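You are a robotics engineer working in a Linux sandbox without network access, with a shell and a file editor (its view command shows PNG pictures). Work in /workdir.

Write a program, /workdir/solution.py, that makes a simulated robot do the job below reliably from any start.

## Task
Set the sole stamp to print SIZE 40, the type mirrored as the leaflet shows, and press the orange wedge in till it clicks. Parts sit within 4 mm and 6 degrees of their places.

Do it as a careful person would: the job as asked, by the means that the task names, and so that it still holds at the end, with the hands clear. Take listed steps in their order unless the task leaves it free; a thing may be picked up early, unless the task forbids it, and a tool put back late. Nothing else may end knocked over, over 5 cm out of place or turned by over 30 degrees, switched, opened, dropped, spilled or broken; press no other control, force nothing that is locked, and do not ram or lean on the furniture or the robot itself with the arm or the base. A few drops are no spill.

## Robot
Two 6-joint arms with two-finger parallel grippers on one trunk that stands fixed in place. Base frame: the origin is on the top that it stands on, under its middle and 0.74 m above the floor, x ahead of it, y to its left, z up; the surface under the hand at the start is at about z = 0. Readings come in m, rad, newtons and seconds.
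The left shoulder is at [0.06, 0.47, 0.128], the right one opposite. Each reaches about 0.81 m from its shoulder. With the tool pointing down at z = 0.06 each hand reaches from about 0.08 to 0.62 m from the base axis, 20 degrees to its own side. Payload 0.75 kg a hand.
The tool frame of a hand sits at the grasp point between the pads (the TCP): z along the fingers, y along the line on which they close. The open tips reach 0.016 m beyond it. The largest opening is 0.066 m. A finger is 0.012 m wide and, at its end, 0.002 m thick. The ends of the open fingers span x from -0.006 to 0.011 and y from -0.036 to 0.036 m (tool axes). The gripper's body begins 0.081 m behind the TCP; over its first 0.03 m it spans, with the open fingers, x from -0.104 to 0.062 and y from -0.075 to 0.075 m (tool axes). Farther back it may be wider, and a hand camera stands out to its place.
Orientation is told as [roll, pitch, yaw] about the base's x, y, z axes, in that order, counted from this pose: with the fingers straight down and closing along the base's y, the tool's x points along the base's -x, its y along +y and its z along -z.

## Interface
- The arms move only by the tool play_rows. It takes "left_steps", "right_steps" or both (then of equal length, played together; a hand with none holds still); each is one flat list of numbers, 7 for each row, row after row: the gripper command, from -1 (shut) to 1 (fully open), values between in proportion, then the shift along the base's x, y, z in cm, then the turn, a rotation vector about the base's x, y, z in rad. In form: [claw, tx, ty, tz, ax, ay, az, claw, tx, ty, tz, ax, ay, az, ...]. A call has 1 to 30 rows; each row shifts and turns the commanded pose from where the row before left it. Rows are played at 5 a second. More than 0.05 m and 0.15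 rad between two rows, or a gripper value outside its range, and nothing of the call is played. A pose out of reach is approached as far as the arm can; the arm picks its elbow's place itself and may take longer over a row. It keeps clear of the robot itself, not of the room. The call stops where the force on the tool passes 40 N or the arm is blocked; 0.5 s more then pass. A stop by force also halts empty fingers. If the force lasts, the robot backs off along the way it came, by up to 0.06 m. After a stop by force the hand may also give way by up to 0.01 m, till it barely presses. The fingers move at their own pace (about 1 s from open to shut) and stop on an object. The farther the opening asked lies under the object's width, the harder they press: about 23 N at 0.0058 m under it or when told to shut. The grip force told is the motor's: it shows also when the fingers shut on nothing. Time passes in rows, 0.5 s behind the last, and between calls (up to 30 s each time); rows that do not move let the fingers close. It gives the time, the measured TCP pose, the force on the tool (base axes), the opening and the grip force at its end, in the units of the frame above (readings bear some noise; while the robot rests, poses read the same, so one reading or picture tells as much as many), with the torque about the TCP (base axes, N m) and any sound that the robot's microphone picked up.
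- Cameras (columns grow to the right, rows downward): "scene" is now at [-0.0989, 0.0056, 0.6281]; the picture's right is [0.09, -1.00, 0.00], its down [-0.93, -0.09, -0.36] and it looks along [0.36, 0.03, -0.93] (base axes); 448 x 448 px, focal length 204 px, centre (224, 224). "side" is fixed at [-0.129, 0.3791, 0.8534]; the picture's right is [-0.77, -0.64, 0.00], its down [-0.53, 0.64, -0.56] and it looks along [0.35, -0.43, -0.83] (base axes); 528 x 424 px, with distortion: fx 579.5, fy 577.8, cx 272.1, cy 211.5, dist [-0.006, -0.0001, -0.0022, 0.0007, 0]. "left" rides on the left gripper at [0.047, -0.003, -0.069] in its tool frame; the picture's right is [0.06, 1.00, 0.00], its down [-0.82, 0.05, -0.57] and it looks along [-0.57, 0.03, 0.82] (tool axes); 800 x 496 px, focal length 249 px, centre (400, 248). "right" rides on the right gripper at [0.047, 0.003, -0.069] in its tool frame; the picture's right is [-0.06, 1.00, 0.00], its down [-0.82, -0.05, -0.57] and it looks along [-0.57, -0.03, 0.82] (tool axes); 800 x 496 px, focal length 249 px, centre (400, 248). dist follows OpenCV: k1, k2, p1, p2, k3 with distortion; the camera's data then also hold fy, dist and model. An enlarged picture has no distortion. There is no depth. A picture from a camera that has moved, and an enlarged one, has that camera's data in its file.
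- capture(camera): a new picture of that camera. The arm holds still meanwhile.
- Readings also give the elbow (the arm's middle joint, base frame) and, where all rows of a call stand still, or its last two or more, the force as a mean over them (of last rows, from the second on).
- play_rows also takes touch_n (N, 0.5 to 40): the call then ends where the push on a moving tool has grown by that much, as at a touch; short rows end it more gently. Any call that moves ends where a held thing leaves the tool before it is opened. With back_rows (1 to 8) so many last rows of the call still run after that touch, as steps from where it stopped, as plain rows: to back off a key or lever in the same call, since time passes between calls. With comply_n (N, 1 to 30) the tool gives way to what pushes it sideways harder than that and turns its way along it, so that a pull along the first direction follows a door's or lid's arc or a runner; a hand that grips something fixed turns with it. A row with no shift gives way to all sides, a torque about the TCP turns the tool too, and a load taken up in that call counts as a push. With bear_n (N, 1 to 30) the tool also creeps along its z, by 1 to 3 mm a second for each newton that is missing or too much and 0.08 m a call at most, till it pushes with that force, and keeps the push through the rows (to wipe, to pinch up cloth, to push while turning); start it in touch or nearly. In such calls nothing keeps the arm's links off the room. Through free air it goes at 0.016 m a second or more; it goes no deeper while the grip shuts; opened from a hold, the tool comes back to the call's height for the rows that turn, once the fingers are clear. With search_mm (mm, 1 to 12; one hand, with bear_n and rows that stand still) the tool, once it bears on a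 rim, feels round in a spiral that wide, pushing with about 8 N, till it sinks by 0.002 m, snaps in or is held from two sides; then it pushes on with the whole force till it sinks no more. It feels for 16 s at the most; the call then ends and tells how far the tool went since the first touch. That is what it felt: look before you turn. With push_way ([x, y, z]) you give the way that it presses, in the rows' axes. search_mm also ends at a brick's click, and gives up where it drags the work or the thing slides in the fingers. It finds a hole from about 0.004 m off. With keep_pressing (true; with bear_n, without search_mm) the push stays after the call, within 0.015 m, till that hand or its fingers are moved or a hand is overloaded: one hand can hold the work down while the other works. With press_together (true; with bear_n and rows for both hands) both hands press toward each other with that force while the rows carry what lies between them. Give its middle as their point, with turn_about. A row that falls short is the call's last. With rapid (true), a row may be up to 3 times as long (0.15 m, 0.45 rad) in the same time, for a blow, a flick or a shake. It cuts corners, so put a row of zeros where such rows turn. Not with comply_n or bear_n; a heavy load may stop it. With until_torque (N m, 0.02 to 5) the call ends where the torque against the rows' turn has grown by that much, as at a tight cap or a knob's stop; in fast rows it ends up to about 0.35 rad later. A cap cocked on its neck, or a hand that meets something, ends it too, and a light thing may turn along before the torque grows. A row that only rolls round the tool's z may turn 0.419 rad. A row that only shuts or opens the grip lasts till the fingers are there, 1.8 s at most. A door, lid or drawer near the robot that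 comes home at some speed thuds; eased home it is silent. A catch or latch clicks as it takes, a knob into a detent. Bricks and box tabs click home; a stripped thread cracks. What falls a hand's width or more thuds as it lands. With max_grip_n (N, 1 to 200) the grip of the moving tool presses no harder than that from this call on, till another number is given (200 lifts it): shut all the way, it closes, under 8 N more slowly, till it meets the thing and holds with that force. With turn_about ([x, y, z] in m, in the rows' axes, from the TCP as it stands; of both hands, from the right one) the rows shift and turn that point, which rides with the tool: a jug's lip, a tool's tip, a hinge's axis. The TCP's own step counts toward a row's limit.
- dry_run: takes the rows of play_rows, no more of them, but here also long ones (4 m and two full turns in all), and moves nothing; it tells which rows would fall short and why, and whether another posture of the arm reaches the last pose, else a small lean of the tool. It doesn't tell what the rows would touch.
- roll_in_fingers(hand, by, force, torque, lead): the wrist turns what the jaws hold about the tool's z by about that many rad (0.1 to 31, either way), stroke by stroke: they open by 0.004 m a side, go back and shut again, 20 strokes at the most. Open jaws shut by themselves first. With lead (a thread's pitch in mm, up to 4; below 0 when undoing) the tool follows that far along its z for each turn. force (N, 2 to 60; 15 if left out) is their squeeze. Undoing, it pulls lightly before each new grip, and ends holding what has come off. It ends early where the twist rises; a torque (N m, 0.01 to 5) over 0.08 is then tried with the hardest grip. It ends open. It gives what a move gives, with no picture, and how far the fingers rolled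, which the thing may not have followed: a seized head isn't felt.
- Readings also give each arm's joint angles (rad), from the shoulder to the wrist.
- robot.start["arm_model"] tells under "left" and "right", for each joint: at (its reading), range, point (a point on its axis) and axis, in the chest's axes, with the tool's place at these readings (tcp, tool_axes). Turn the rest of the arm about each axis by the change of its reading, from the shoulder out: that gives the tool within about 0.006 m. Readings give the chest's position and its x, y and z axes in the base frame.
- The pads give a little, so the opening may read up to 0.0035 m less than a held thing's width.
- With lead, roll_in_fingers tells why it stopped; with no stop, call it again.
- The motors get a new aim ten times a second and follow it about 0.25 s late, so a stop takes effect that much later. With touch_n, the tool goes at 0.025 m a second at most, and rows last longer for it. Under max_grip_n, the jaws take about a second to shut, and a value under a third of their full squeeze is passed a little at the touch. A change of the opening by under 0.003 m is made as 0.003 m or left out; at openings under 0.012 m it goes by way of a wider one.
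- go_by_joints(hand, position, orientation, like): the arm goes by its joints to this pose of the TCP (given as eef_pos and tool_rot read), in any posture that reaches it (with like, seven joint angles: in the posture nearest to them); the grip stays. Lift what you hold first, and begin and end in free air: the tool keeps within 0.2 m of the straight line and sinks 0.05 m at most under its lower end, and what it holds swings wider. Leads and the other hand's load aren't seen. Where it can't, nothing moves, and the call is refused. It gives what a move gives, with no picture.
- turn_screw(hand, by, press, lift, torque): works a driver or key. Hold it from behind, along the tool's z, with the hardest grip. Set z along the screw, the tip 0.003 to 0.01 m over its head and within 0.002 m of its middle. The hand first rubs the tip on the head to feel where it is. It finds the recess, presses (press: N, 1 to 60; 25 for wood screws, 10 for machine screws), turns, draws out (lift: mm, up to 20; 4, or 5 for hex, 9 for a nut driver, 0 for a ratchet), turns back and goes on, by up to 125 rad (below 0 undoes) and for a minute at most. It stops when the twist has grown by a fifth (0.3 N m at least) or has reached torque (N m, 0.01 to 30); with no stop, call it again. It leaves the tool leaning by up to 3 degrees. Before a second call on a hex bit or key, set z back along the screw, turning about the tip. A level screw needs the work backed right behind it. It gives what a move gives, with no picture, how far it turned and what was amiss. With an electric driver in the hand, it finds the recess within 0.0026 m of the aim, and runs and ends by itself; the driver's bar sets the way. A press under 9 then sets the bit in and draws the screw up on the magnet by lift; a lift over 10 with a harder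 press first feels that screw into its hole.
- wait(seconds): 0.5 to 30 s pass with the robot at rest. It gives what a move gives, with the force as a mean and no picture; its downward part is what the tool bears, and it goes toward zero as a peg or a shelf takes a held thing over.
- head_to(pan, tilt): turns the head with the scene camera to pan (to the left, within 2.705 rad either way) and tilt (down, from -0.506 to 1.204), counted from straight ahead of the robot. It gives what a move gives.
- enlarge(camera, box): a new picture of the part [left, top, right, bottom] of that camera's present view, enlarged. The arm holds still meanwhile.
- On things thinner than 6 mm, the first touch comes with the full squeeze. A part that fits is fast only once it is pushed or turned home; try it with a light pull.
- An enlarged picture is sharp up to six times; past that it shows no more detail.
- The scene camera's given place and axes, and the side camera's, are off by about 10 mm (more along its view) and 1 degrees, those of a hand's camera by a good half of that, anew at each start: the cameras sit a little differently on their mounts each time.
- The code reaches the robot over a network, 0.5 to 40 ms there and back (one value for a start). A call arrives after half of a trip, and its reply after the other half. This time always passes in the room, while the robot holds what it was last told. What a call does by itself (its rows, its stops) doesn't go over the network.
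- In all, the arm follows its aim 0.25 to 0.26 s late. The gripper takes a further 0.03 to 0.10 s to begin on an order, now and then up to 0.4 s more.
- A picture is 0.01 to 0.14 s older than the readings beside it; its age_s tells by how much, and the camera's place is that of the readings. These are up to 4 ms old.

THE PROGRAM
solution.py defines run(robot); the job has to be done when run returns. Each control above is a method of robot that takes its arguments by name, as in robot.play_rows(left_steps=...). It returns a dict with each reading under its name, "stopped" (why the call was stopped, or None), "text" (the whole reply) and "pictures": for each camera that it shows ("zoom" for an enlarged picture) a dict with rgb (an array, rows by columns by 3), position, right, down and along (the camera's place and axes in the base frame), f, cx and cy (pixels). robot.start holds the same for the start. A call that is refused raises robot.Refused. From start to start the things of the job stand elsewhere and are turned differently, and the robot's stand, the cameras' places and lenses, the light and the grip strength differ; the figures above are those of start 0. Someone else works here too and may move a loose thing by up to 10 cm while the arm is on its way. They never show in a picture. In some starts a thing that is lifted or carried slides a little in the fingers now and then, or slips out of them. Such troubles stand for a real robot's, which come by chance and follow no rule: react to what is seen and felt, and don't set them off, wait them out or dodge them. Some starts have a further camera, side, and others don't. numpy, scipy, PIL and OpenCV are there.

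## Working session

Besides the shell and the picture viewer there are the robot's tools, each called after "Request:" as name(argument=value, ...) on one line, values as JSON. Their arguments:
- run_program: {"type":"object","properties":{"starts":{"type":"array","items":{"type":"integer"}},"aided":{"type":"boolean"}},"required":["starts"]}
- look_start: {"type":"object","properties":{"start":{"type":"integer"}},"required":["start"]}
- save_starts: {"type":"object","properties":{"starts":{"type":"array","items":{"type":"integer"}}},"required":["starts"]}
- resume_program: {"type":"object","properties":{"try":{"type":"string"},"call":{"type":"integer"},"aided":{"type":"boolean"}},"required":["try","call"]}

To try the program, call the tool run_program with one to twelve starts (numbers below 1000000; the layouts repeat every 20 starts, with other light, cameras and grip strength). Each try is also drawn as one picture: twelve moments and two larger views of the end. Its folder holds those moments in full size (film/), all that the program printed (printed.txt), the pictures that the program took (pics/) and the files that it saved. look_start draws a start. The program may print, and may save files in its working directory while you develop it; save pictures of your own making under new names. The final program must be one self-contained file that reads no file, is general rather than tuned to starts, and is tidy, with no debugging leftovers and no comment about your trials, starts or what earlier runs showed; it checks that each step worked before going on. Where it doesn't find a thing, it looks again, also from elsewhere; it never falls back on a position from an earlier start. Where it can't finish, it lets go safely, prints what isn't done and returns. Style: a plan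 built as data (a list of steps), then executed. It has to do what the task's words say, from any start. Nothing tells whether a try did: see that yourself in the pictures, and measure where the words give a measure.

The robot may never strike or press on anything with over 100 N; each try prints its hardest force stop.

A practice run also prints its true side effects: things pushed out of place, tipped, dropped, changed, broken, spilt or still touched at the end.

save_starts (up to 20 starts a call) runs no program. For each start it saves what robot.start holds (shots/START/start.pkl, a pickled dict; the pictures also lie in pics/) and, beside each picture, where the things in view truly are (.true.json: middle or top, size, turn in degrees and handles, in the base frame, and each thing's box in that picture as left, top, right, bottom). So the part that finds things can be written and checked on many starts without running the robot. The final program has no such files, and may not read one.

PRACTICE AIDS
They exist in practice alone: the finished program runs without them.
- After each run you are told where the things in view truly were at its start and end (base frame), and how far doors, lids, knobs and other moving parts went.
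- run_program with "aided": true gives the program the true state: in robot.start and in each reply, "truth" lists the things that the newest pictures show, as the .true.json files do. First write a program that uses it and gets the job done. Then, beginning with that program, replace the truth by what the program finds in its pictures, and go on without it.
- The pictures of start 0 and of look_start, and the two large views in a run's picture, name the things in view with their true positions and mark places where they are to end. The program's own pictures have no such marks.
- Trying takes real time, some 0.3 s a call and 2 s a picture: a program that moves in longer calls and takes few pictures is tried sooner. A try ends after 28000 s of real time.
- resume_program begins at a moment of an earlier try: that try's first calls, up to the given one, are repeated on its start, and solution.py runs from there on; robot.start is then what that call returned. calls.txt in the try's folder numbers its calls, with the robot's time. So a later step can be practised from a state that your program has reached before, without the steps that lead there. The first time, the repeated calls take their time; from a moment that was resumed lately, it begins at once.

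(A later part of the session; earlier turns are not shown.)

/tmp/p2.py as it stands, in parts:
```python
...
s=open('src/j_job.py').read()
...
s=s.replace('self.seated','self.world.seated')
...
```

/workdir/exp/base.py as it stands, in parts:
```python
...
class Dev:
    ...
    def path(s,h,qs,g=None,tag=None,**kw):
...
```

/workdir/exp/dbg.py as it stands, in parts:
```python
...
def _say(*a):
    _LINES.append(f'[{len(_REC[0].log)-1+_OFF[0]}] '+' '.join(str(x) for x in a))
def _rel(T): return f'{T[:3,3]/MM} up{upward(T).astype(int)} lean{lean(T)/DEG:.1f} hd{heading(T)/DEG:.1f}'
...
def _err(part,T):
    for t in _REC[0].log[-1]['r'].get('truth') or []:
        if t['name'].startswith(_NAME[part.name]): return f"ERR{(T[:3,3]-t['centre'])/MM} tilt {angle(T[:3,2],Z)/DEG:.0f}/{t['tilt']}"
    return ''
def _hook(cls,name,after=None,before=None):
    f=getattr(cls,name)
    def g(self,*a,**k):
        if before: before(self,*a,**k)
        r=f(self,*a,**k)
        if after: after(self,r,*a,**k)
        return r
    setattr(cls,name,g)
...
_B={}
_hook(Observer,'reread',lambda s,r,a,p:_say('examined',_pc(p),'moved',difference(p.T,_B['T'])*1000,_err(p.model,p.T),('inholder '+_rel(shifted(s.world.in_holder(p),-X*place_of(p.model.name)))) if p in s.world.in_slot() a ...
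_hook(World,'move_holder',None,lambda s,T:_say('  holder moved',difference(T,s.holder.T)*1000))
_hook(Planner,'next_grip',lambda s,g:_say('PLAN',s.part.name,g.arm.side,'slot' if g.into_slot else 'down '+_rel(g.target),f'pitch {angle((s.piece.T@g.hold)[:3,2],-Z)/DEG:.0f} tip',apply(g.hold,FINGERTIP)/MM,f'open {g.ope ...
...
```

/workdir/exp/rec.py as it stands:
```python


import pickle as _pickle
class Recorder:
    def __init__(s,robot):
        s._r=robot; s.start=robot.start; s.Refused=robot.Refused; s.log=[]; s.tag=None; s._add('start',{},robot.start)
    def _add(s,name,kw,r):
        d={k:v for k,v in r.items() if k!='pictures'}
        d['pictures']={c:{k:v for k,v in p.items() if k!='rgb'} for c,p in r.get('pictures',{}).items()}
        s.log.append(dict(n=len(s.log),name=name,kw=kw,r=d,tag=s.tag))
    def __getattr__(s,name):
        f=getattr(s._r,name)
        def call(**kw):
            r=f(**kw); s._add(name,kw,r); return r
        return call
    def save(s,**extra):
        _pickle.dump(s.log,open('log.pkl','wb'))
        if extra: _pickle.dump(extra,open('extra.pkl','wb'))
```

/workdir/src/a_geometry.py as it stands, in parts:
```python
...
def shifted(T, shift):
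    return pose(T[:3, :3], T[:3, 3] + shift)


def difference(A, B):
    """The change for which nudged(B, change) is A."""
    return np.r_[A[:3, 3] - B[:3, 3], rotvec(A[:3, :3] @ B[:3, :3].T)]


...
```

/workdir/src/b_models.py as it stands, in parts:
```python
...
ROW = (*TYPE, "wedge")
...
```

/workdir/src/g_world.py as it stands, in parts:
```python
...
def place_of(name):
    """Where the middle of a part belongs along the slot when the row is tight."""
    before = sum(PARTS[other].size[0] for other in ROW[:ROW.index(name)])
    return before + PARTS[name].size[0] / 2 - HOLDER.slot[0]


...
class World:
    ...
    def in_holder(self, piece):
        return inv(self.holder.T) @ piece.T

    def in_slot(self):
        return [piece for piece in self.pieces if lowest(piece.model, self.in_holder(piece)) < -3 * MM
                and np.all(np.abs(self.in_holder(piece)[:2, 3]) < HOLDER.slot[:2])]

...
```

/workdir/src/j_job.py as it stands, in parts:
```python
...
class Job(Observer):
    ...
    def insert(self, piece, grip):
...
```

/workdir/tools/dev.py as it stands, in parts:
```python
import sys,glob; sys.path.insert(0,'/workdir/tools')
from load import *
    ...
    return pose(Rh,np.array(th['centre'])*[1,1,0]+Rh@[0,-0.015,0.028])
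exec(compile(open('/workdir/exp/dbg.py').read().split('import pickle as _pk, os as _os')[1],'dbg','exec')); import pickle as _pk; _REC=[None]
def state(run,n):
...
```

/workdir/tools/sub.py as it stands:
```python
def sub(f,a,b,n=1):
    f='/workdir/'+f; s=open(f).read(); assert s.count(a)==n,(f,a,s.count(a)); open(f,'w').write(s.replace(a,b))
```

Request:
run_program(starts=[23,25,27,28], aided=true)

```text
start 23: the program ran to its end; ended at 852 s after 349 calls; force stops 0; side effects: none; picture: runs/013_start23/film.png
truly, at the start (base frame, m): type holder middle [0.194, 0.082, 0.014], turned 177.0 degrees; letter z type middle [0.165, -0.181, 0.021], turned -159.0 degrees; letter s type middle [0.344, -0.13, 0.008], turned -35.0 degrees; letter e type middle [0.177, -0.108, 0.021], turned -110.0 degrees; letter i type middle [0.161, -0.225, 0.021], turned 131.0 degrees; figure four type middle [0.191, 0.406, 0.013], turned -178.0 degrees; figure nought type middle [0.339, 0.212, 0.008], turned -52.0 degrees; type spacer middle [0.234, 0.275, 0.02], turned 178.0 degrees; lock wedge middle [0.313, 0.356, 0.011], turned 7.0 degrees; letter r type middle [0.277, -0.17, 0.021], turned -90.0 degrees; stamp leaflet middle [0.484, 0.133, 0.133], turned -91.0 degrees; figure seven type middle [0.266, 0.273, 0.021], turned -83.0 degrees; letter board middle [0.235, -0.17, 0.004], turned -90.0 degrees; letter l type middle [0.205, -0.17, 0.021], turned -90.0 degrees; figure board middle [0.225, 0.268, 0.004], turned -83.0 degrees; figure three type middle [0.189, 0.318, 0.021], turned -83.0 degrees
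truly, at the end (base frame, m): type holder middle [0.194, 0.081, 0.014], turned 177.0 degrees; letter z type middle [0.189, 0.096, 0.029], turned -3.0 degrees; letter s type middle [0.161, 0.098, 0.029], turned -2.0 degrees; letter e type middle [0.204, 0.096, 0.029], turned 177.0 degrees; letter i type middle [0.175, 0.097, 0.029], turned 178.0 degrees; figure four type middle [0.231, 0.095, 0.029], turned 177.0 degrees; figure nought type middle [0.248, 0.094, 0.029], turned -3.0 degrees; type spacer middle [0.216, 0.095, 0.028], turned -3.0 degrees; lock wedge middle [0.143, 0.099, 0.034], turned 178.0 degrees; figure three type middle [0.189, 0.318, 0.021], turned -83.0 degrees; figure seven type middle [0.266, 0.273, 0.021], turned -83.0 degrees; figure board middle [0.225, 0.268, 0.004], turned -83.0 degrees; letter l type middle [0.205, -0.17, 0.021], turned -90.0 degrees; letter r type middle [0.277, -0.17, 0.021], turned -90.0 degrees; letter board middle [0.235, -0.17, 0.004], turned -90.0 degrees; stamp leaflet middle [0.484, 0.133, 0.133], turned -91.0 degrees
Trouble: the left fingers do not hold their load as they should
Not done: press the wedge in till it clicks; check the locked row
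cpu 115

start 25: the program ran to its end; ended at 749 s after 306 calls; force stops 0; side effects: none; picture: runs/013_start25/film.png
truly, at the start (base frame, m): type holder middle [0.237, 0.006, 0.014], turned 151.0 degrees; letter z type middle [0.228, -0.187, 0.021], turned -95.0 degrees; letter s type middle [0.279, -0.297, 0.021], turned 172.0 degrees; letter e type middle [0.319, -0.201, 0.021], turned 80.0 degrees; letter i type middle [0.159, -0.18, 0.021], turned 123.0 degrees; figure four type middle [0.262, 0.348, 0.013], turned 169.0 degrees; figure nought type middle [0.307, 0.277, 0.021], turned -51.0 degrees; type spacer middle [0.171, 0.334, 0.005], turned 124.0 degrees; lock wedge middle [0.151, 0.217, 0.016], turned -152.0 degrees; stamp leaflet middle [0.476, 0.106, 0.133], turned -85.0 degrees; letter r type middle [0.277, -0.22, 0.021], turned -90.0 degrees; figure seven type middle [0.277, 0.22, 0.021], turned -90.0 degrees; letter l type middle [0.205, -0.22, 0.021], turned -90.0 degrees; letter board middle [0.235, -0.22, 0.004], turned -90.0 degrees; figure board middle [0.235, 0.22, 0.004], turned -90.0 degrees; figure three type middle [0.205, 0.274, 0.021], turned -90.0 degrees
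truly, at the end (base frame, m): type holder middle [0.237, 0.006, 0.014], turned 151.0 degrees; letter z type middle [0.239, 0.021, 0.029], turned -29.0 degrees; letter s type middle [0.214, 0.035, 0.029], turned 153.0 degrees; letter e type middle [0.252, 0.014, 0.029], turned 151.0 degrees; letter i type middle [0.227, 0.028, 0.029], turned 151.0 degrees; figure four type middle [0.276, 0.001, 0.029], turned 151.0 degrees; figure nought type middle [0.29, -0.007, 0.029], turned -29.0 degrees; type spacer middle [0.263, 0.008, 0.028], turned -29.0 degrees; lock wedge middle [0.199, 0.044, 0.033], turned -29.0 degrees; figure three type middle [0.205, 0.274, 0.021], turned -90.0 degrees; figure seven type middle [0.277, 0.22, 0.021], turned -90.0 degrees; letter l type middle [0.205, -0.22, 0.021], turned -90.0 degrees; letter r type middle [0.277, -0.22, 0.021], turned -90.0 degrees; figure board middle [0.235, 0.22, 0.004], turned -90.0 degrees; letter board middle [0.235, -0.22, 0.004], turned -90.0 degrees; folded blue t-shirt middle [0.205, 0.788, 0.037], turned -89.0 degrees
Trouble: the E is not where it was
Trouble: the E did not enter the slot
Done: the type is set and the wedge has clicked in.
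cpu 114

start 27: the program ran to its end; ended at 888 s after 349 calls; force stops 0; side effects: none; picture: runs/013_start27/film.png
truly, at the start (base frame, m): type holder middle [0.334, 0.092, 0.014], turned 178.0 degrees; letter z type middle [0.273, -0.21, 0.021], turned 1.0 degrees; letter s type middle [0.447, -0.18, 0.008], turned -27.0 degrees; letter e type middle [0.258, -0.251, 0.021], turned -101.0 degrees; letter i type middle [0.381, -0.048, 0.006], turned -3.0 degrees; figure four type middle [0.262, 0.338, 0.021], turned 13.0 degrees; figure nought type middle [0.29, 0.199, 0.021], turned -22.0 degrees; type spacer middle [0.374, 0.391, 0.012], turned 13.0 degrees; lock wedge middle [0.335, 0.208, 0.016], turned 146.0 degrees; letter l type middle [0.305, -0.17, 0.021], turned -90.0 degrees; figure seven type middle [0.377, 0.27, 0.021], turned -90.0 degrees; figure three type middle [0.305, 0.324, 0.021], turned -90.0 degrees; letter r type middle [0.377, -0.17, 0.021], turned -90.0 degrees; figure board middle [0.335, 0.27, 0.004], turned -90.0 degrees; letter board middle [0.335, -0.17, 0.004], turned -90.0 degrees; stamp leaflet middle [0.602, 0.039, 0.133], turned -93.0 degrees
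truly, at the end (base frame, m): type holder middle [0.334, 0.092, 0.014], turned 178.0 degrees; letter z type middle [0.328, 0.108, 0.029], turned -2.0 degrees; letter s type middle [0.3, 0.108, 0.029], turned -2.0 degrees; letter e type middle [0.344, 0.107, 0.029], turned 178.0 degrees; letter i type middle [0.314, 0.108, 0.029], turned -2.0 degrees; figure four type middle [0.37, 0.106, 0.029], turned 178.0 degrees; figure nought type middle [0.387, 0.105, 0.029], turned -2.0 degrees; type spacer middle [0.356, 0.106, 0.028], turned 178.0 degrees; lock wedge middle [0.282, 0.109, 0.033], turned 178.0 degrees; figure three type middle [0.305, 0.324, 0.021], turned -90.0 degrees; figure board middle [0.335, 0.27, 0.004], turned -90.0 degrees; figure seven type middle [0.377, 0.27, 0.021], turned -90.0 degrees; letter l type middle [0.305, -0.17, 0.021], turned -90.0 degrees; letter board middle [0.335, -0.17, 0.004], turned -90.0 degrees; letter r type middle [0.377, -0.17, 0.021], turned -90.0 degrees
Trouble: the I has slid too far in the fingers
Done: the type is set and the wedge has clicked in.
cpu 104

start 28: the program ran to its end; ended at 686 s after 289 calls; force stops 0; side effects: none; picture: runs/013_start28/film.png
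truly, at the start (base frame, m): type holder middle [0.361, 0.042, 0.014], turned 109.0 degrees; letter z type middle [0.414, -0.163, 0.021], turned 179.0 degrees; letter s type middle [0.33, -0.093, 0.021], turned 59.0 degrees; letter e type middle [0.257, -0.259, 0.021], turned -92.0 degrees; letter i type middle [0.346, -0.217, 0.021], turned 58.0 degrees; figure four type middle [0.305, 0.27, 0.021], turned -90.0 degrees; figure nought type middle [0.218, 0.287, 0.011], turned 86.0 degrees; type spacer middle [0.361, 0.395, 0.012], turned -77.0 degrees; lock wedge middle [0.332, 0.214, 0.016], turned -139.0 degrees; letter l type middle [0.305, -0.17, 0.021], turned -90.0 degrees; figure seven type middle [0.377, 0.27, 0.021], turned -90.0 degrees; letter r type middle [0.377, -0.17, 0.021], turned -90.0 degrees; letter board middle [0.335, -0.17, 0.004], turned -90.0 degrees; figure board middle [0.335, 0.27, 0.004], turned -90.0 degrees; figure three type middle [0.305, 0.324, 0.021], turned -90.0 degrees; stamp leaflet middle [0.601, 0.088, 0.133], turned -90.0 degrees
truly, at the end (base frame, m): type holder middle [0.361, 0.042, 0.014], turned 109.0 degrees; letter z type middle [0.373, 0.053, 0.029], turned 109.0 degrees; letter s type middle [0.365, 0.079, 0.029], turned 109.0 degrees; letter e type middle [0.378, 0.038, 0.029], turned 109.0 degrees; letter i type middle [0.369, 0.066, 0.029], turned 109.0 degrees; figure four type middle [0.387, 0.013, 0.029], turned 109.0 degrees; figure nought type middle [0.392, -0.003, 0.029], turned -71.0 degrees; type spacer middle [0.382, 0.027, 0.028], turned -71.0 degrees; lock wedge middle [0.359, 0.096, 0.033], turned -71.0 degrees; figure three type middle [0.305, 0.324, 0.021], turned -90.0 degrees; figure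 board middle [0.335, 0.27, 0.004], turned -90.0 degrees; figure seven type middle [0.377, 0.27, 0.021], turned -90.0 degrees; letter l type middle [0.305, -0.17, 0.021], turned -90.0 degrees; letter board middle [0.335, -0.17, 0.004], turned -90.0 degrees; letter r type middle [0.377, -0.17, 0.021], turned -90.0 degrees
Trouble: the E did not enter the slot
Done: the type is set and the wedge has clicked in.
cpu 89
```

```bash
cd /workdir; python3 - <<'E'
import sys; sys.path.insert(0,'/workdir/tools')
from sub import sub
sub('exp/dbg.py',"_hook(World,'move_holder'","""_hook(Observer,'belies',lambda s,r,a,p:_say('  BELIED' if r else '  kept',p.model.name,'moved',difference(p.T,_B['T'])*1000,_err(p.model,p.T),('inholder '+_rel(shifted(s.world.in_holder(p),-X*place_of(p.model.name)))) if p in s.world.in_slot() and p.model.name in ROW else ''),lambda s,a,p:_B.update(T=p.T))
_hook(World,'move_holder'""")
E
tail -75 runs/013_start23/trace.txt | cut -c1-210; grep -B12 -A6 TROUBLE runs/013_start23/trace.txt | cut -c1-210 | head -40
```

```text
[258]   settled [ 0.9  0.1 -0.5 -0.5 -2.5  3. ]
[259]   contact glide miss [ 0.7  0.8 -0.5  2.4 -2.5 -0.7] F [0.7 1.1 2.5]
[259]   settled [ 0.7  0.8 -0.5  2.4 -2.5 -0.7]
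[260]   gap 21.1 asked 0 force 33.1
[263]   load [ 0.5 -0.1  0.3  5.6 -0.   4.7] gap 21.1 ERR[ 4.5 -1.4 -1.3] tilt 1/1
[263]   holder moved [-0.2  0.7  0.1  1.6  1.4  1.6]
[264]   settled [ 0.3 -1.4 -1.4 -2.  -1.1 -7.4]
[265]   load [-0.1 -0.   0.2  0.4  0.3  0.3] gap 21.1 ERR[ 3.6 -1.  -1. ] tilt 0/0
[265]   holder moved [ 0.2 -0.6 -0.1 -1.8 -1.1 -2.7]
[265]   settled [ 0.1 -0.9 -1.4  0.3 -0.3 -5. ]
[266]   contact glide miss [ 0.2 -0.1  1.2  1.8 -2.4  3.2] F [0.1 3.  2.2]
[266]   settled [ 0.2 -0.1  1.2  1.8 -2.4  3.2]
[267]   contact glide miss [-2.6  0.3  0.3  0.3 -3.3  5.9] F [ -2.5 -12.9  -1.8]
[268]   gap 32.2 asked 32 force 0.1
[270]   holder moved [-0.1  0.  -0.   0.3 -0.   2.2]
[270] CHECK ('0', '4', 'spacer', 'E', 'Z', 'I', 'S')
[274]   holder moved [ -1.3   0.    0.6 -15.7  -3.1  -2.1]
[274] PLAN wedge left down [332. 348.  17.] up[0 0 1] lean0.0 hd67.8 pitch 16 tip [0.  0.  5.5] open 36 cost 0.0
[278] examined wedge [317.6 355.3  10.9] up[1 0 0] lean22.2 hd7.2 wedge:x+1=1.00 wedge:x-1=0.31 moved [ 0.8 -0.7  0.  -3.6  5.1 -7.5] ERR[ 4.6 -0.7 -0.1] tilt 68/68 
[279]   settled [-0.2  0.7 -2.2  4.   2.3  4.4]
[280]   contact glide miss [-1.3  0.1 -2.   1.4  5.1 -3.2] F [ 0.2 -1.7  3. ]
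[281]   settled [-0.7  0.6 -0.  -0.2  2.8  5.3]
[282]   gap 21.0 asked 0 force 33.0
[285]   load [  0.1   0.    0.2  -5.4 -10.7   7.1] gap 21.0 ERR[ 3.2  1.3 -1.4] tilt 1/1
[286]   settled [ 0.2  0.2  0.8 -1.3  1.5  6.8]
[287]   contact glide miss [-0.5 -0.9  0.7 -2.8  2.7 -0.2] F [0.3 1.1 4.8]
[288]   gap 35.8 asked 36 force 0.0
[289] PLAN wedge left slot pitch 0 tip [0. 0. 7.] open 36 cost 0.0
[292] examined wedge [331.9 346.1  17. ] up[0 0 1] lean0.0 hd67.7 wedge:z+1=0.98 wedge:z-1=-0.02 moved [ 0.4 -1.   0.   0.   0.  -1.5] ERR[3.9 0.1 0. ] tilt 0/0 
[293]   settled [ 0.6 -0.7 -0.3 -3.   5.3  0.5]
[294]   contact glide miss [-0.6 -0.5  0.1 -1.5  0.6 -4.5] F [1.3 0.9 3.4]
[294]   settled [-0.6 -0.5  0.1 -1.5  0.6 -4.5]
[295]   gap 20.8 asked 0 force 33.3
[300]   load [ 0.1  0.   0.  -7.6  7.6 -5.4] gap 20.8 ERR[ 3.5 -1.5  0.1] tilt 1/1
[300]   holder moved [ 0.4 -0.5  0.3  2.3  1.   0.9]
[301]   settled [  1.6   1.2   0.6  -2.3 -14.5  -8.1]
[302]   load [-0.1  0.   0.1  2.  -0.7  0.1] gap 20.8 ERR[ 2.8 -1.6 -0.3] tilt 1/1
[302]   holder moved [ 0.   0.2 -0.2 -0.1  1.  -1.3]
[303]   settled [-0.3  0.  -0.9  1.8  4.  -4.9]
[304]   contact glide miss [-0.9 -0.2  1.  -0.2 -1.  -6.1] F [ 0.4 -0.3  3.1]
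[305]   gap 31.8 asked 32 force 0.0
[307]   holder moved [ 0.2 -0.1  0.   0.3 -1.9  2.2]
[309]   holder moved [-0.1 -0.   0.2  2.  -1.1 -1.7]
[310]   gap 0.0 asked 0 force 25.6
[311]   settled [-0.3 -0.8  0.2 -3.5  0.2 -1.4]
[312]   bear 12 [141.9  94.7  67.5] [-1.3, 1.9, 15.2] clicks 0
[313]   bear 18 [141.8  94.4  67.5] [-0.9, 1.8, 20.7] clicks 0
[314]   bear 24 [141.8  94.2  67.6] [-1.1, 4.5, 27.1] clicks 0
[315]   bear 30 [141.7  93.9  67.7] [-1.1, 7.6, 32.6] clicks 0
[317]   back_off [144.6 101.2  86.5]
[319]   holder moved [ 0.1 -0.  -0.3  1.4  0.4  0.3]
[320]   gap 0.0 asked 0 force 25.8
[321]   settled [ 0.1  0.2  0.7  2.5 -1.7 -1. ]
[322]   bear 12 [142.8  95.3  67.6] [-1.6, 2.5, 14.7] clicks 0
[323]   bear 18 [142.8  95.1  67.6] [-1.8, 3.4, 21.0] clicks 0
[324]   bear 24 [142.8  94.9  67.5] [-2.1, 5.5, 28.2] clicks 0
[325]   bear 30 [142.8  94.6  67.8] [-3.1, 8.0, 32.8] clicks 0
[327]   back_off [146.2 102.   86.2]
[329]   holder moved [ 0.1 -0.3  0.3  0.9 -0.4  0.1]
[330]   gap 0.0 asked 0 force 25.8
[331]   settled [-0.1  0.7  0.1 -2.5 -1.7 -1.4]
[332]   bear 12 [142.6  95.5  67.5] [-1.2, 3.8, 15.5] clicks 0
[333]   bear 18 [142.6  95.3  67.6] [-2.1, 1.6, 19.9] clicks 0
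[334]   bear 24 [142.6  95.   67.6] [-2.5, 4.7, 28.3] clicks 0
[335]   bear 30 [142.8  94.5  67.6] [-2.2, 7.3, 32.7] clicks 0
[337]   back_off [146.3 101.6  85.1]
[339]   holder moved [-0.3  0.1 -0.2 -0.9  0.5  2. ]
[340]   gap 0.0 asked 0 force 26.1
[341]   settled [-0.6 -0.5  0.2  2.4  2.4  7.4]
[342]   bear 12 [141.8  94.2  67.6] [-0.7, -0.9, 15.9] clicks 0
[343]   bear 18 [141.7  94.   67.6] [-0.8, 2.0, 19.2] clicks 0
[344]   bear 24 [141.7  93.7  67.6] [-3.3, 3.8, 27.5] clicks 0
[345]   bear 30 [141.5  93.4  67.4] [-1.9, 5.8, 34.6] clicks 0
[347]   back_off [144.6 101.   85.4]
[347] LETGO None
[107]   holder moved [-0.3 -0.3 -0.3 -4.2 -0.8 -1.1]
[107]   settled [ 0.1  0.2 -0.9 -1.6 -2.5  0. ]
[108]   contact glide miss [ 0.5 -0.   1.4 -1.6 -3.6 -1.9] F [-0.2 -0.4  2.5]
[108]   settled [ 0.5 -0.   1.4 -1.6 -3.6 -1.9]
[109]   contact glide miss [-2.1  0.   0.9  4.4 -0.6 -4.9] F [-5.4  7.7  0.4]
[110]   gap 32.2 asked 32 force 0.0
[112]   holder moved [0.6 0.1 0.4 4.6 0.3 0.6]
[112] PLAN 4 left down [188. 396.  13.] up[0 0 1] lean0.0 hd152.4 pitch 15 tip [-4.5  0.   3. ] open 36 cost 2.0
[115] examined 4 [194.2 406.8  13. ] up[0 0 1] lean0.0 hd-177.7 4:z+1=0.89 3:z-1=-0.16 3:z-1=-0.16 moved [ 0.6  0.7  0.   0.  -0.  -1.9] ERR[3.2 0.8 0. ] tilt 0/0 
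[116]   settled [-0.5  0.5 -1.5  6.5  5.9  8.1]
[117]   contact glide miss [-0.8  0.3 -1.3  2.7  8.4 -4.9] F [ 0.2 -2.5  3. ]
[117]   settled [-0.8  0.3 -1.3  2.7  8.4 -4.9]
[118] TROUBLE the left fingers do not hold their load as they should
[118] LETGO ('4', 0.0)
[119]   gap 0.0 asked 0 force 25.6
[120]   gap 36.0 asked 36 force 0.1
[124]   survey 4 [249.8 386.2  13. ] up[0 0 1] lean0.0 hd-177.2 4:z+1=0.88 4:z-1=0.48 4:z-1=0.48 True ERR[2.8 0.2 0. ] tilt 0/0
[124] PLAN 4 left slot pitch 0 tip [0. 0. 3.] open 36 cost 0.0
[127] examined 4 [250.7 386.2  13. ] up[0 0 1] lean0.0 hd-177.6 4:z+1=0.83 4:z-1=-0.02 4:z-1=-0.02 moved [ 0.8  0.  -0.  -0.   0.  -6.5] ERR[3.7 0.2 0. ] tilt 0/0 
```

```bash
cd /workdir && for s in 25 27 28; do echo == $s; grep -B14 -A5 TROUBLE runs/013_start$s/trace.txt | cut -c1-200; done
```

```text
== 25
[119]   settled [-0.1  0.8 -1.5  1.9  3.8  1.2]
[120]   gap 20.9 asked 0 force 21.6
[124]   load [-0.5 -0.   0.4 -7.8  6.1 -7.2] gap 20.9 ERR[ 1.8  1.7 -0.1] tilt 1/0
[124]   holder moved [ 0.2 -0.8  0.5 -0.1 -2.  -1. ]
[125]   settled [-1.9  2.2 -1.7  6.9  2.2 -0.4]
[126]   load [ 0.1 -0.  -0.1  1.3 -0.8  0.1] gap 20.9 ERR[1.  1.2 0.6] tilt 1/1
[126]   holder moved [-0.3 -0.5 -0.   0.4  1.3  0.1]
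[128]   settled [-0.   0.2 -1.   6.  -2.7  1.7]
[129]   contact glide miss [ 0.9 -0.6  1.1 -5.  -1.  -3.3] F [ 0.1 -2.3  3.6]
[129]   settled [ 0.9 -0.6  1.1 -5.  -1.  -3.3]
[130]   contact glide miss [-2.5  1.1 -0.   3.4  4.7 -4.8] F [-5.9  9.7  0.5]
[131]   gap 31.9 asked 32 force 0.1
[133]   holder moved [ 0.2  0.7 -0.1  2.8 -0.6  0.4]
[133] PLAN E right down [ 296. -168.   19.] up[ 0 -1  0] lean0.0 hd-99.8 pitch 19 tip [ 0. -1.  1.] open 28 cost 0.0
[138] TROUBLE the E is not where it was
[138] LETGO None
[142]   survey E [ 321.4 -198.3   21. ] up[0 0 1] lean0.0 hd79.9 E:z+1=0.75 L:z+1=0.48 0:z+1=0.41 True ERR[2.4 2.7 0. ] tilt 0/0
[142] PLAN E right slot pitch 0 tip [1. 0. 3.] open 36 cost 0.2
[144] examined E [ 321.3 -198.5   21. ] up[0 0 1] lean0.0 hd80.1 E:z+1=0.86 E:z+1=0.16 L:z+1=0.15 moved [-0.1 -0.2 -0.   0.   0.   3.8] ERR[2.3 2.5 0. ] tilt 0/0 
[146]   settled [-0.7 -0.6 -0.9 -3.8  1.4  1.1]
[147]   contact glide miss [-0.8 -1.  -0.1 -0.6 -0.9 -0.4] F [0.6 1.4 2.8]
[147]   settled [-0.8 -1.  -0.1 -0.6 -0.9 -0.4]
[148]   gap 21.1 asked 0 force 21.8
[151]   load [-0.2  0.1  0.3  4.  17.9  2.2] gap 21.1 ERR[ 0.6  3.  -1.6] tilt 2/1
[151]   holder moved [ 0.2  1.5 -0.6  0.2 -1.2  0.1]
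[152]   settled [-0.3  1.2 -0.2  1.7  1.8  3.7]
[153]   load [-0.1  0.1  0.1 -5.1  4.4 -1.1] gap 21.1 ERR[ 1.1  2.4 -1.4] tilt 0/1
[153]   holder moved [-0.1 -0.4  0.2 -0.8  1.2  1.5]
[157]   settled [ 1.7 -0.6  0.  -0.  -1.9 -0.9]
[158]   contact glide miss [ 2.3  1.8  8.8 10.9 -6.7 -2.7] F [ 0.7  1.1 12.5]
[158] TROUBLE the E did not enter the slot
[158] LETGO ('E', 0.0211)
[159]   gap 21.1 asked 0 force 22.1
[161]   contact glide miss [ 0.6 -1.2 -1.  -1.6  1.1  8.1] F [0.  1.5 3.1]
[162]   gap 36.3 asked 36 force 0.1
[166]   survey E [ 325.4 -202.4   14.9] up[ 0 -1  0] lean18.7 hd-99.8 L:z+1=0.39 7:y-1=0.35 7:y+1=0.35 False ERR[ 6.4  0.6 -6.1] tilt 108/0
== 27
[187]   contact glide miss [ 0.8  0.6  0.7 -4.1 -8.7 -2.8] F [ 1.  -1.5  4.3]
[188]   gap 35.9 asked 36 force 0.0
[189] PLAN I left slot pitch 20 tip [-1.  0.  3.] open 36 cost 2.2
[192] examined I [379.7 -47.4  13. ] up[0 0 1] lean0.0 hd-3.6 I:z+1=0.84 7:z+1=0.19 I:z-1=0.04 moved [-1.1 -0.   0.   0.   0.   1.4] ERR[-0.3 -0.4  0. ] tilt 0/0 
[193]   settled [-0.2  0.3  0.2 -3.4  2.8 -2.3]
[194]   contact glide miss [-0.2 -0.3 -0.1 -2.2 -3.8 -2.8] F [ 1.8 -0.8  2.8]
[194]   settled [-0.2 -0.3 -0.1 -2.2 -3.8 -2.8]
[195]   gap 20.9 asked 0 force 33.0
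[198]   load [ -3.7  -0.1   0.    2.2 431.2  -3.5] gap 20.9 ERR[ 4.4 -0.4 -1.9] tilt 25/0
[198]   holder moved [ 0.5  0.5 -0.3 -0.8 -1.3  0.8]
[199]   settled [-1.1 -1.7 -0.4 -3.2  5.1  4.5]
[200]   load [ -1.5   0.1   1.2  -0.8 209.1  -0.1] gap 20.9 ERR[ 7.2  0.3 -0.4] tilt 12/25
[200]   holder moved [ 0.4  0.1  0.1 -5.3  0.6  2.3]
[201]   settled [-0.2  0.2 -0.1  0.4 -4.3  0.9]
[201] TROUBLE the I has slid too far in the fingers
[201] LETGO ('I', 0.0209)
[202]   gap 20.9 asked 0 force 33.0
[204]   contact glide miss [ 0.5 -1.9 -0.8 -4.7  0.1  0.7] F [ 1.4 -1.1  2.2]
[205]   gap 35.9 asked 36 force 0.1
[211]   survey I [380.2 -50.2  13. ] up[0 0 1] lean0.0 hd175.2 I:z+1=0.86 I:z+1=0.82 7:z+1=0.59 True ERR[-0.8 -0.2  0. ] tilt 0/0
== 28
[131]   holder moved [ 0.2 -1.1  0.3  5.3  0.4 -1.1]
[131] PLAN E right slot pitch 20 tip [4. 0. 3.] open 36 cost 3.0
[135] examined E [ 263.3 -260.2   20.5] up[0 0 1] lean0.0 hd-92.5 E:z+1=0.75 L:z+1=0.21 I:z+1=0.13 moved [ 0.5 -0.8 -0.5  0.   0.   9.8] ERR[ 6.3 -1.2 -0.5] tilt 0/0 
[138]   settled [-0.2 -1.2 -0.2 -3.5 -1.3  2.2]
[139]   contact glide miss [-0.5 -0.1  0.4  0.5 -0.2 -2.3] F [1.5 0.4 3. ]
[139]   settled [-0.5 -0.1  0.4  0.5 -0.2 -2.3]
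[140]   gap 21.1 asked 0 force 25.2
[144]   load [-0.2  0.  -1.1 -2.9 14.1  1.3] gap 21.1 ERR[5.3 0.7 0.1] tilt 2/1
[144]   holder moved [-0.2 -0.1 -0.2  1.7  1.3 -0.4]
[145]   settled [ 0.5  0.9 -0.9  0.3  1.1  1.4]
[146]   load [-0.1  0.   0.6  4.8 10.7  2. ] gap 21.1 ERR[ 5.2  0.5 -1.4] tilt 1/1
[146]   holder moved [-0.1 -0.1 -0.2 -0.1  4.6  2.2]
[150]   settled [ 0.3  0.9 -1.4  2.8 -1.6  0.9]
[151]   contact glide miss [  2.1   3.    9.6  17.4 -11.3   3.3] F [1.7 2.6 6.2]
[151] TROUBLE the E did not enter the slot
[151] LETGO ('E', 0.0211)
[152]   gap 21.1 asked 0 force 25.1
[155]   contact glide miss [ 0.9  1.7 -1.6  2.   4.5  0.2] F [1.6 1.7 2.7]
[156]   gap 36.3 asked 36 force 0.0
[160]   survey E [ 263.1 -257.3   21. ] up[0 0 1] lean0.0 hd-93.6 E:z+1=0.78 E:z+1=0.78 L:z+1=0.58 True ERR[ 6.1 -0.3  0. ] tilt 0/0
```

```bash
cd /workdir && wc -l src/* && cat tools/build.sh && ls runs exp tools
```

```text
   196 src/a_geometry.py
   198 src/b_models.py
   240 src/c_edges.py
   236 src/d_arm.py
    65 src/e_landmarks.py
   198 src/f_pieces.py
   210 src/g_world.py
   257 src/h_planner.py
   270 src/i_looking.py
   212 src/j_job.py
    54 src/k_plan.py
  2136 total
#!/bin/sh
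cd /workdir; if [ -z "$1" ]; then cat src/*.py > solution.py; else cat src/*.py exp/rec.py exp/dbg.py exp/$1.py > solution.py; fi; python3 -c "import solution" && wc -l solution.py
exp:
base.py
dbg.py
e1.py
e2.py
e3.py
e4.py
e5.py
e6.py
e7.py
rec.py

runs:
002_start0
003_start0
004_start0
005_start0
005_start5
006_start0
006_start1
006_start11
006_start4
007_start0
008_start6
009_start2
009_start6
010_start0
010_start1
010_start3
010_start4
010_start5
010_start7
011_start0
012_start0
013_start23
013_start25
013_start27
013_start28

tools:
build.sh
calls.py
dev.py
load.py
mont.py
plantest.py
sub.py
```

```bash
cd /workdir && cat src/j_job.py src/k_plan.py
```

```text
# ---------------------------------------------------------------- the job

PRESS_FORCES = (12, 18, 24, 30)


@dataclass
class Load:
    """A piece in a hand: the tool's pose in the piece's frame, and where the tool took it."""

    piece: Piece
    grip: Grip
    hold: np.ndarray
    taken_at: np.ndarray


class Job(Observer):
    def __init__(self, robot):
        super().__init__(robot)
        self.load = None
        self.checked = 0
        self.failed_grips = {}

    def find(self, name):
        """The piece of this name, after as many close looks as it takes to be sure of it."""
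        for _ in range(8):
            if not self.world.piece(name):
                self.search(name)
            piece = self.world.piece(name)
            if self.world.sure_of(piece) or piece.looks >= 3:
                break
            self.inspect(piece)
        return piece

    def is_set(self, name):
        return self.world.seated(self.world.piece(name))

    def locked(self):
        """Whether a click was heard since the type was found to be right."""
        return self.checked >= len(TYPE) and any(arm.clicks for arm in self.arms)

    def move_part(self, name):
        """Bring a part one grip nearer to its place."""
        piece = self.find(name)
        if not self.is_set(name):
            failed = self.failed_grips.setdefault(name, [])
            grip = Planner(self.world, self.arms, piece, failed).next_grip()
            failed.append(piece.T @ grip.hold)
            if self.approach(piece, grip) and not self.is_set(name):
                self.pick_up(piece, grip)
                (self.insert if grip.into_slot else self.set_down)(piece, grip)
                failed.clear()

    def approach(self, piece, grip):
        """Hover over a piece and read it again; tells whether the grip still suits it."""
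        arm, part, before = grip.arm, piece.model, piece.T
        load = (part, grip.hold)

        def free():
            return room(arm, self.world.obstacles(without=piece), piece.T @ grip.hold, [grip.opening], load, 0.0)

        planned = free()
        arm.opening = grip.opening
        self.travel(arm, raised(piece.T @ grip.hold))
        self.examine(arm, piece)
        return (piece.model is part and close_to(piece.T, before, 15 * MM, 20 * DEG)
                and free() > min(planned, LEAST_ROOM) - 0.7 * MM)

    def pick_up(self, piece, grip):
        arm, goal = grip.arm, piece.T @ grip.hold
        top = apply(piece.T, piece.model.corners)[:, 2].max()
        arm.settle(raised(goal, height=top + 7 * MM), 1.2 * MM, 3 * MM)
        arm.glide(goal, 4 * MM, free=False)
        if arm.miss(goal)[2] > 6 * MM:
            raise Trouble(f"the fingers met something on their way down to the {piece.model.name}")
        arm.settle(goal, 1.5 * MM, tries=2)
        inside = inv(arm.T) @ piece.T
        closing = inside[:3, :3] @ grip.hold[:3, 1]
        hold = inv(pose(turn_onto(closing, Y) @ inside[:3, :3], inside[:3, 3] * (1, 0, 1)))
        self.load = Load(piece, grip, hold, arm.T)
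        self.checked = min(self.checked, ROW.index(piece.model.name))
        arm.open_to(0.0, grip.width)
        arm.glide(raised(goal, (piece.model, hold)))

    def look_at_load(self, zoom):
        """Refit the carried piece in a new shot; gives the shot and the hold."""
        load, arm = self.load, self.load.grip.arm
        shot = arm.look(apply(arm.T @ inv(load.hold), (0, 0, 0)), zoom)
        load.hold = self.refit_load(shot, arm, load.piece, load.hold)
        load.piece.move_to(arm.T @ inv(load.hold))
        return shot, load.hold

    def release(self, opening, resting):
        """Open the fingers, leaving the piece at that pose, and draw the hand up."""
        arm, piece = self.load.grip.arm, self.load.piece
        arm.open_to(opening)
        self.load = None
        piece.move_to(resting)
        arm.glide(raised(arm.T, height=CRUISE + 8 * MM))

    def set_down(self, piece, grip):
        arm, hold = grip.arm, self.load.hold
        self.travel(arm, raised(grip.target @ hold, (piece.model, hold)), piece, hold)
        _, hold = self.look_at_load(2.5)
        goal = grip.target @ hold
        if room(arm, self.world.obstacles(without=piece), goal, [arm.gap], spare=-0.03) < 0:
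            raise Trouble(f"the {piece.model.name} has slid too far in the fingers")
        arm.settle(shifted(goal, 8 * MM * Z), 3 * MM, 2 * MM)
        arm.glide(shifted(goal, -2 * MM * Z), 3 * MM, free=False)
        piece.looks = 0
        self.release(grip.opening, shifted(grip.target, arm.miss(goal)[:3] * (1, 1, 0)))

    def insert(self, piece, grip):
        world, arm, hold, size = self.world, grip.arm, self.load.hold, piece.model.size
        low, high = free_span(world, piece)
        entry = low + size[0] / 2 + np.clip((high - low - size[0]) / 2, 0, ENTRY_GAP)
        spin = np.pi * round(heading(inv(world.holder.T) @ grip.target) / np.pi)

        def slot_pose(x, foot):
            """The piece's pose with its middle at x and its foot so high over the slot's mouth."""
            return world.holder.T @ level_pose(x, 0, foot + size[2] / 2, spin)

        self.travel(arm, raised(slot_pose(entry, 0) @ hold, (piece.model, hold)), piece, hold)
        for sideways in (3 * MM, 1.1 * MM):
            shot, hold = self.look_at_load(1.6)
            self.refit_holder(shot)
            arm.settle(slot_pose(entry, 5 * MM) @ hold, sideways, 2.5 * MM, 4)
        down = SEAT_LIFT - HOLDER.slot[2]
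        goal = slot_pose(entry, down) @ hold
        if room(arm, world.obstacles(without=piece), goal, [arm.gap], spare=-0.03) < -1 * MM:
            raise Trouble(f"the {piece.model.name} has slid too far in the fingers")
        arm.glide(goal, 3 * MM, free=False)
        if arm.miss(goal)[2] > 6 * MM and piece.model.name != "wedge":
            raise Trouble(f"the {piece.model.name} did not enter the slot")
        if piece.model.name != "wedge":
            arm.settle(goal, 3 * MM, tries=2)
            arm.glide(slot_pose(place_of(piece.model.name) - 2 * MM, down) @ hold, 2 * MM, free=False)
        x = apply(inv(world.holder.T) @ arm.T @ inv(hold), (0, 0, 0))[0]
        self.release(size[1] + 10 * MM, slot_pose(max(x, place_of(piece.model.name)), -HOLDER.slot[2]))
        self.examine(arm, piece)

    def check_row(self, names):
        """Read these parts of the row anew, in a view from over the holder."""
        world = self.world
        pieces = [world.piece(name) for name in names]
        bearings = heading(world.holder.T) + np.array([90, -90, 65, -65, 115, -115, 0, 180]) * DEG
        view = self.find_view(world.holder.T[:3, 3], bearings, 72 * DEG, 0.17)
        if not view:
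            raise Trouble("no hand can look over the holder")
        view[0].opening = Arm.WIDEST
        self.travel(*view)
        shot = view[0].look(world.holder.T[:3, 3], 2.2)
        self.refit_holder(shot)
        for piece in [piece for piece in pieces if piece and self.belies(shot, piece)]:
            self.inspect(piece)
        if not all(map(self.is_set, names)):
            raise Trouble("the row is not as it should be")
        if not self.locked():
            for arm in self.arms:
                arm.clicks = 0
        self.checked = len(names)

    def press_wedge(self):
        """Push on the wedge with the shut fingertips, harder each time, till it clicks."""
        wedge = self.world.piece("wedge")
        arm, hold = pressing_hold(self.world, self.arms, wedge)
        arm.opening = 36 * MM
        self.travel(arm, raised(wedge.T @ hold, height=CRUISE + 8 * MM))
        self.examine(arm, wedge)
        if self.world.seated(wedge):
            arm.open_to(0.0)
            arm.settle(shifted(levelled(wedge.T) @ hold, 5 * MM * Z), 1.5 * MM, 2 * MM)
            for force in PRESS_FORCES:
                if not self.locked():
                    arm.bear(force)
            arm.back_off(CRUISE + 8 * MM)

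    def clear_hands(self):
        for arm in self.arms:
            self.park(arm)

    def hands_clear(self):
        return self.load is None and all(map(self.parked, self.arms))

    def recover(self):
        """After a trouble: get the hands free, and look at everything again."""
        if not self.locked():
            self.checked = 0
        self.let_go()
        if self.calibrated():
            self.survey()

    def let_go(self):
        """Put back what is still in the fingers where it was taken, and draw the hand up."""
        load, self.load = self.load, None
        for arm in self.arms:
            arm.held_width = None
            if not arm.aim_known:
                arm.back_off(CRUISE)
        if load:
            arm = load.grip.arm
            self.world.pieces.remove(load.piece)
            arm.open_to(0.0)
            if arm.gap > 5 * MM and norm(arm.miss(load.taken_at)[:3]) > 6 * MM:
                self.travel(arm, raised(load.taken_at, (load.piece.model, load.hold)), load.piece, load.hold)
                arm.glide(shifted(load.taken_at, 2 * MM * Z), 4 * MM, free=False)
            if arm.gap > 5 * MM or norm(arm.miss(load.taken_at)[:3]) < 6 * MM:
                arm.open_to(max(load.grip.opening, arm.gap + 6 * MM))
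        for arm in self.arms:
            if apply(arm.T, FINGERTIP)[2] < CRUISE - 5 * MM:
                arm.glide(raised(arm.T))


# ---------------------------------------------------------------- the plan

@dataclass(eq=False)
class Step:
    """act(job) makes one attempt, and done(job) tells whether the step's aim holds."""

    aim: str
    act: object
    done: object
    attempts: int = 4


def setting(name):
    return Step(f"set the {name} into the holder", lambda job: job.move_part(name),
                lambda job: job.locked() or job.is_set(name), 16)


PLAN = [
    Step("calibrate the cameras and arms", Job.calibrate, Job.calibrated),
    *map(setting, TYPE),
    Step("check the type", lambda job: job.check_row(TYPE), lambda job: job.checked >= len(TYPE), 12),
    setting("wedge"),
    Step("press the wedge in till it clicks", Job.press_wedge, Job.locked),
    Step("check the locked row", lambda job: job.check_row(ROW), lambda job: job.checked == len(ROW), 3),
    Step("take the hands clear", Job.clear_hands, Job.hands_clear),
]


def attempt(job, action):
    """Carry out an action; tells whether it went without trouble."""
    try:
        action(job)
    except (Trouble, job.robot.Refused) as trouble:
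        print("Trouble:", trouble)
        return False
    return True


def run(robot):
    """Work on the first step whose aim does not hold, till all do or that step's attempts are used up."""
    job = Job(robot)
    left = {step: step.attempts for step in PLAN}
    while (step := next((step for step in PLAN if not step.done(job)), None)) and left[step]:
        left[step] -= 1
        if not attempt(job, step.act):
            any(attempt(job, Job.recover) for _ in range(3))
    if step:
        attempt(job, Job.let_go)
        attempt(job, Job.clear_hands)
        print("Not done:", "; ".join(step.aim for step in PLAN if not step.done(job)))
    else:
        print("Done: the type is set and the wedge has clicked in.")
```

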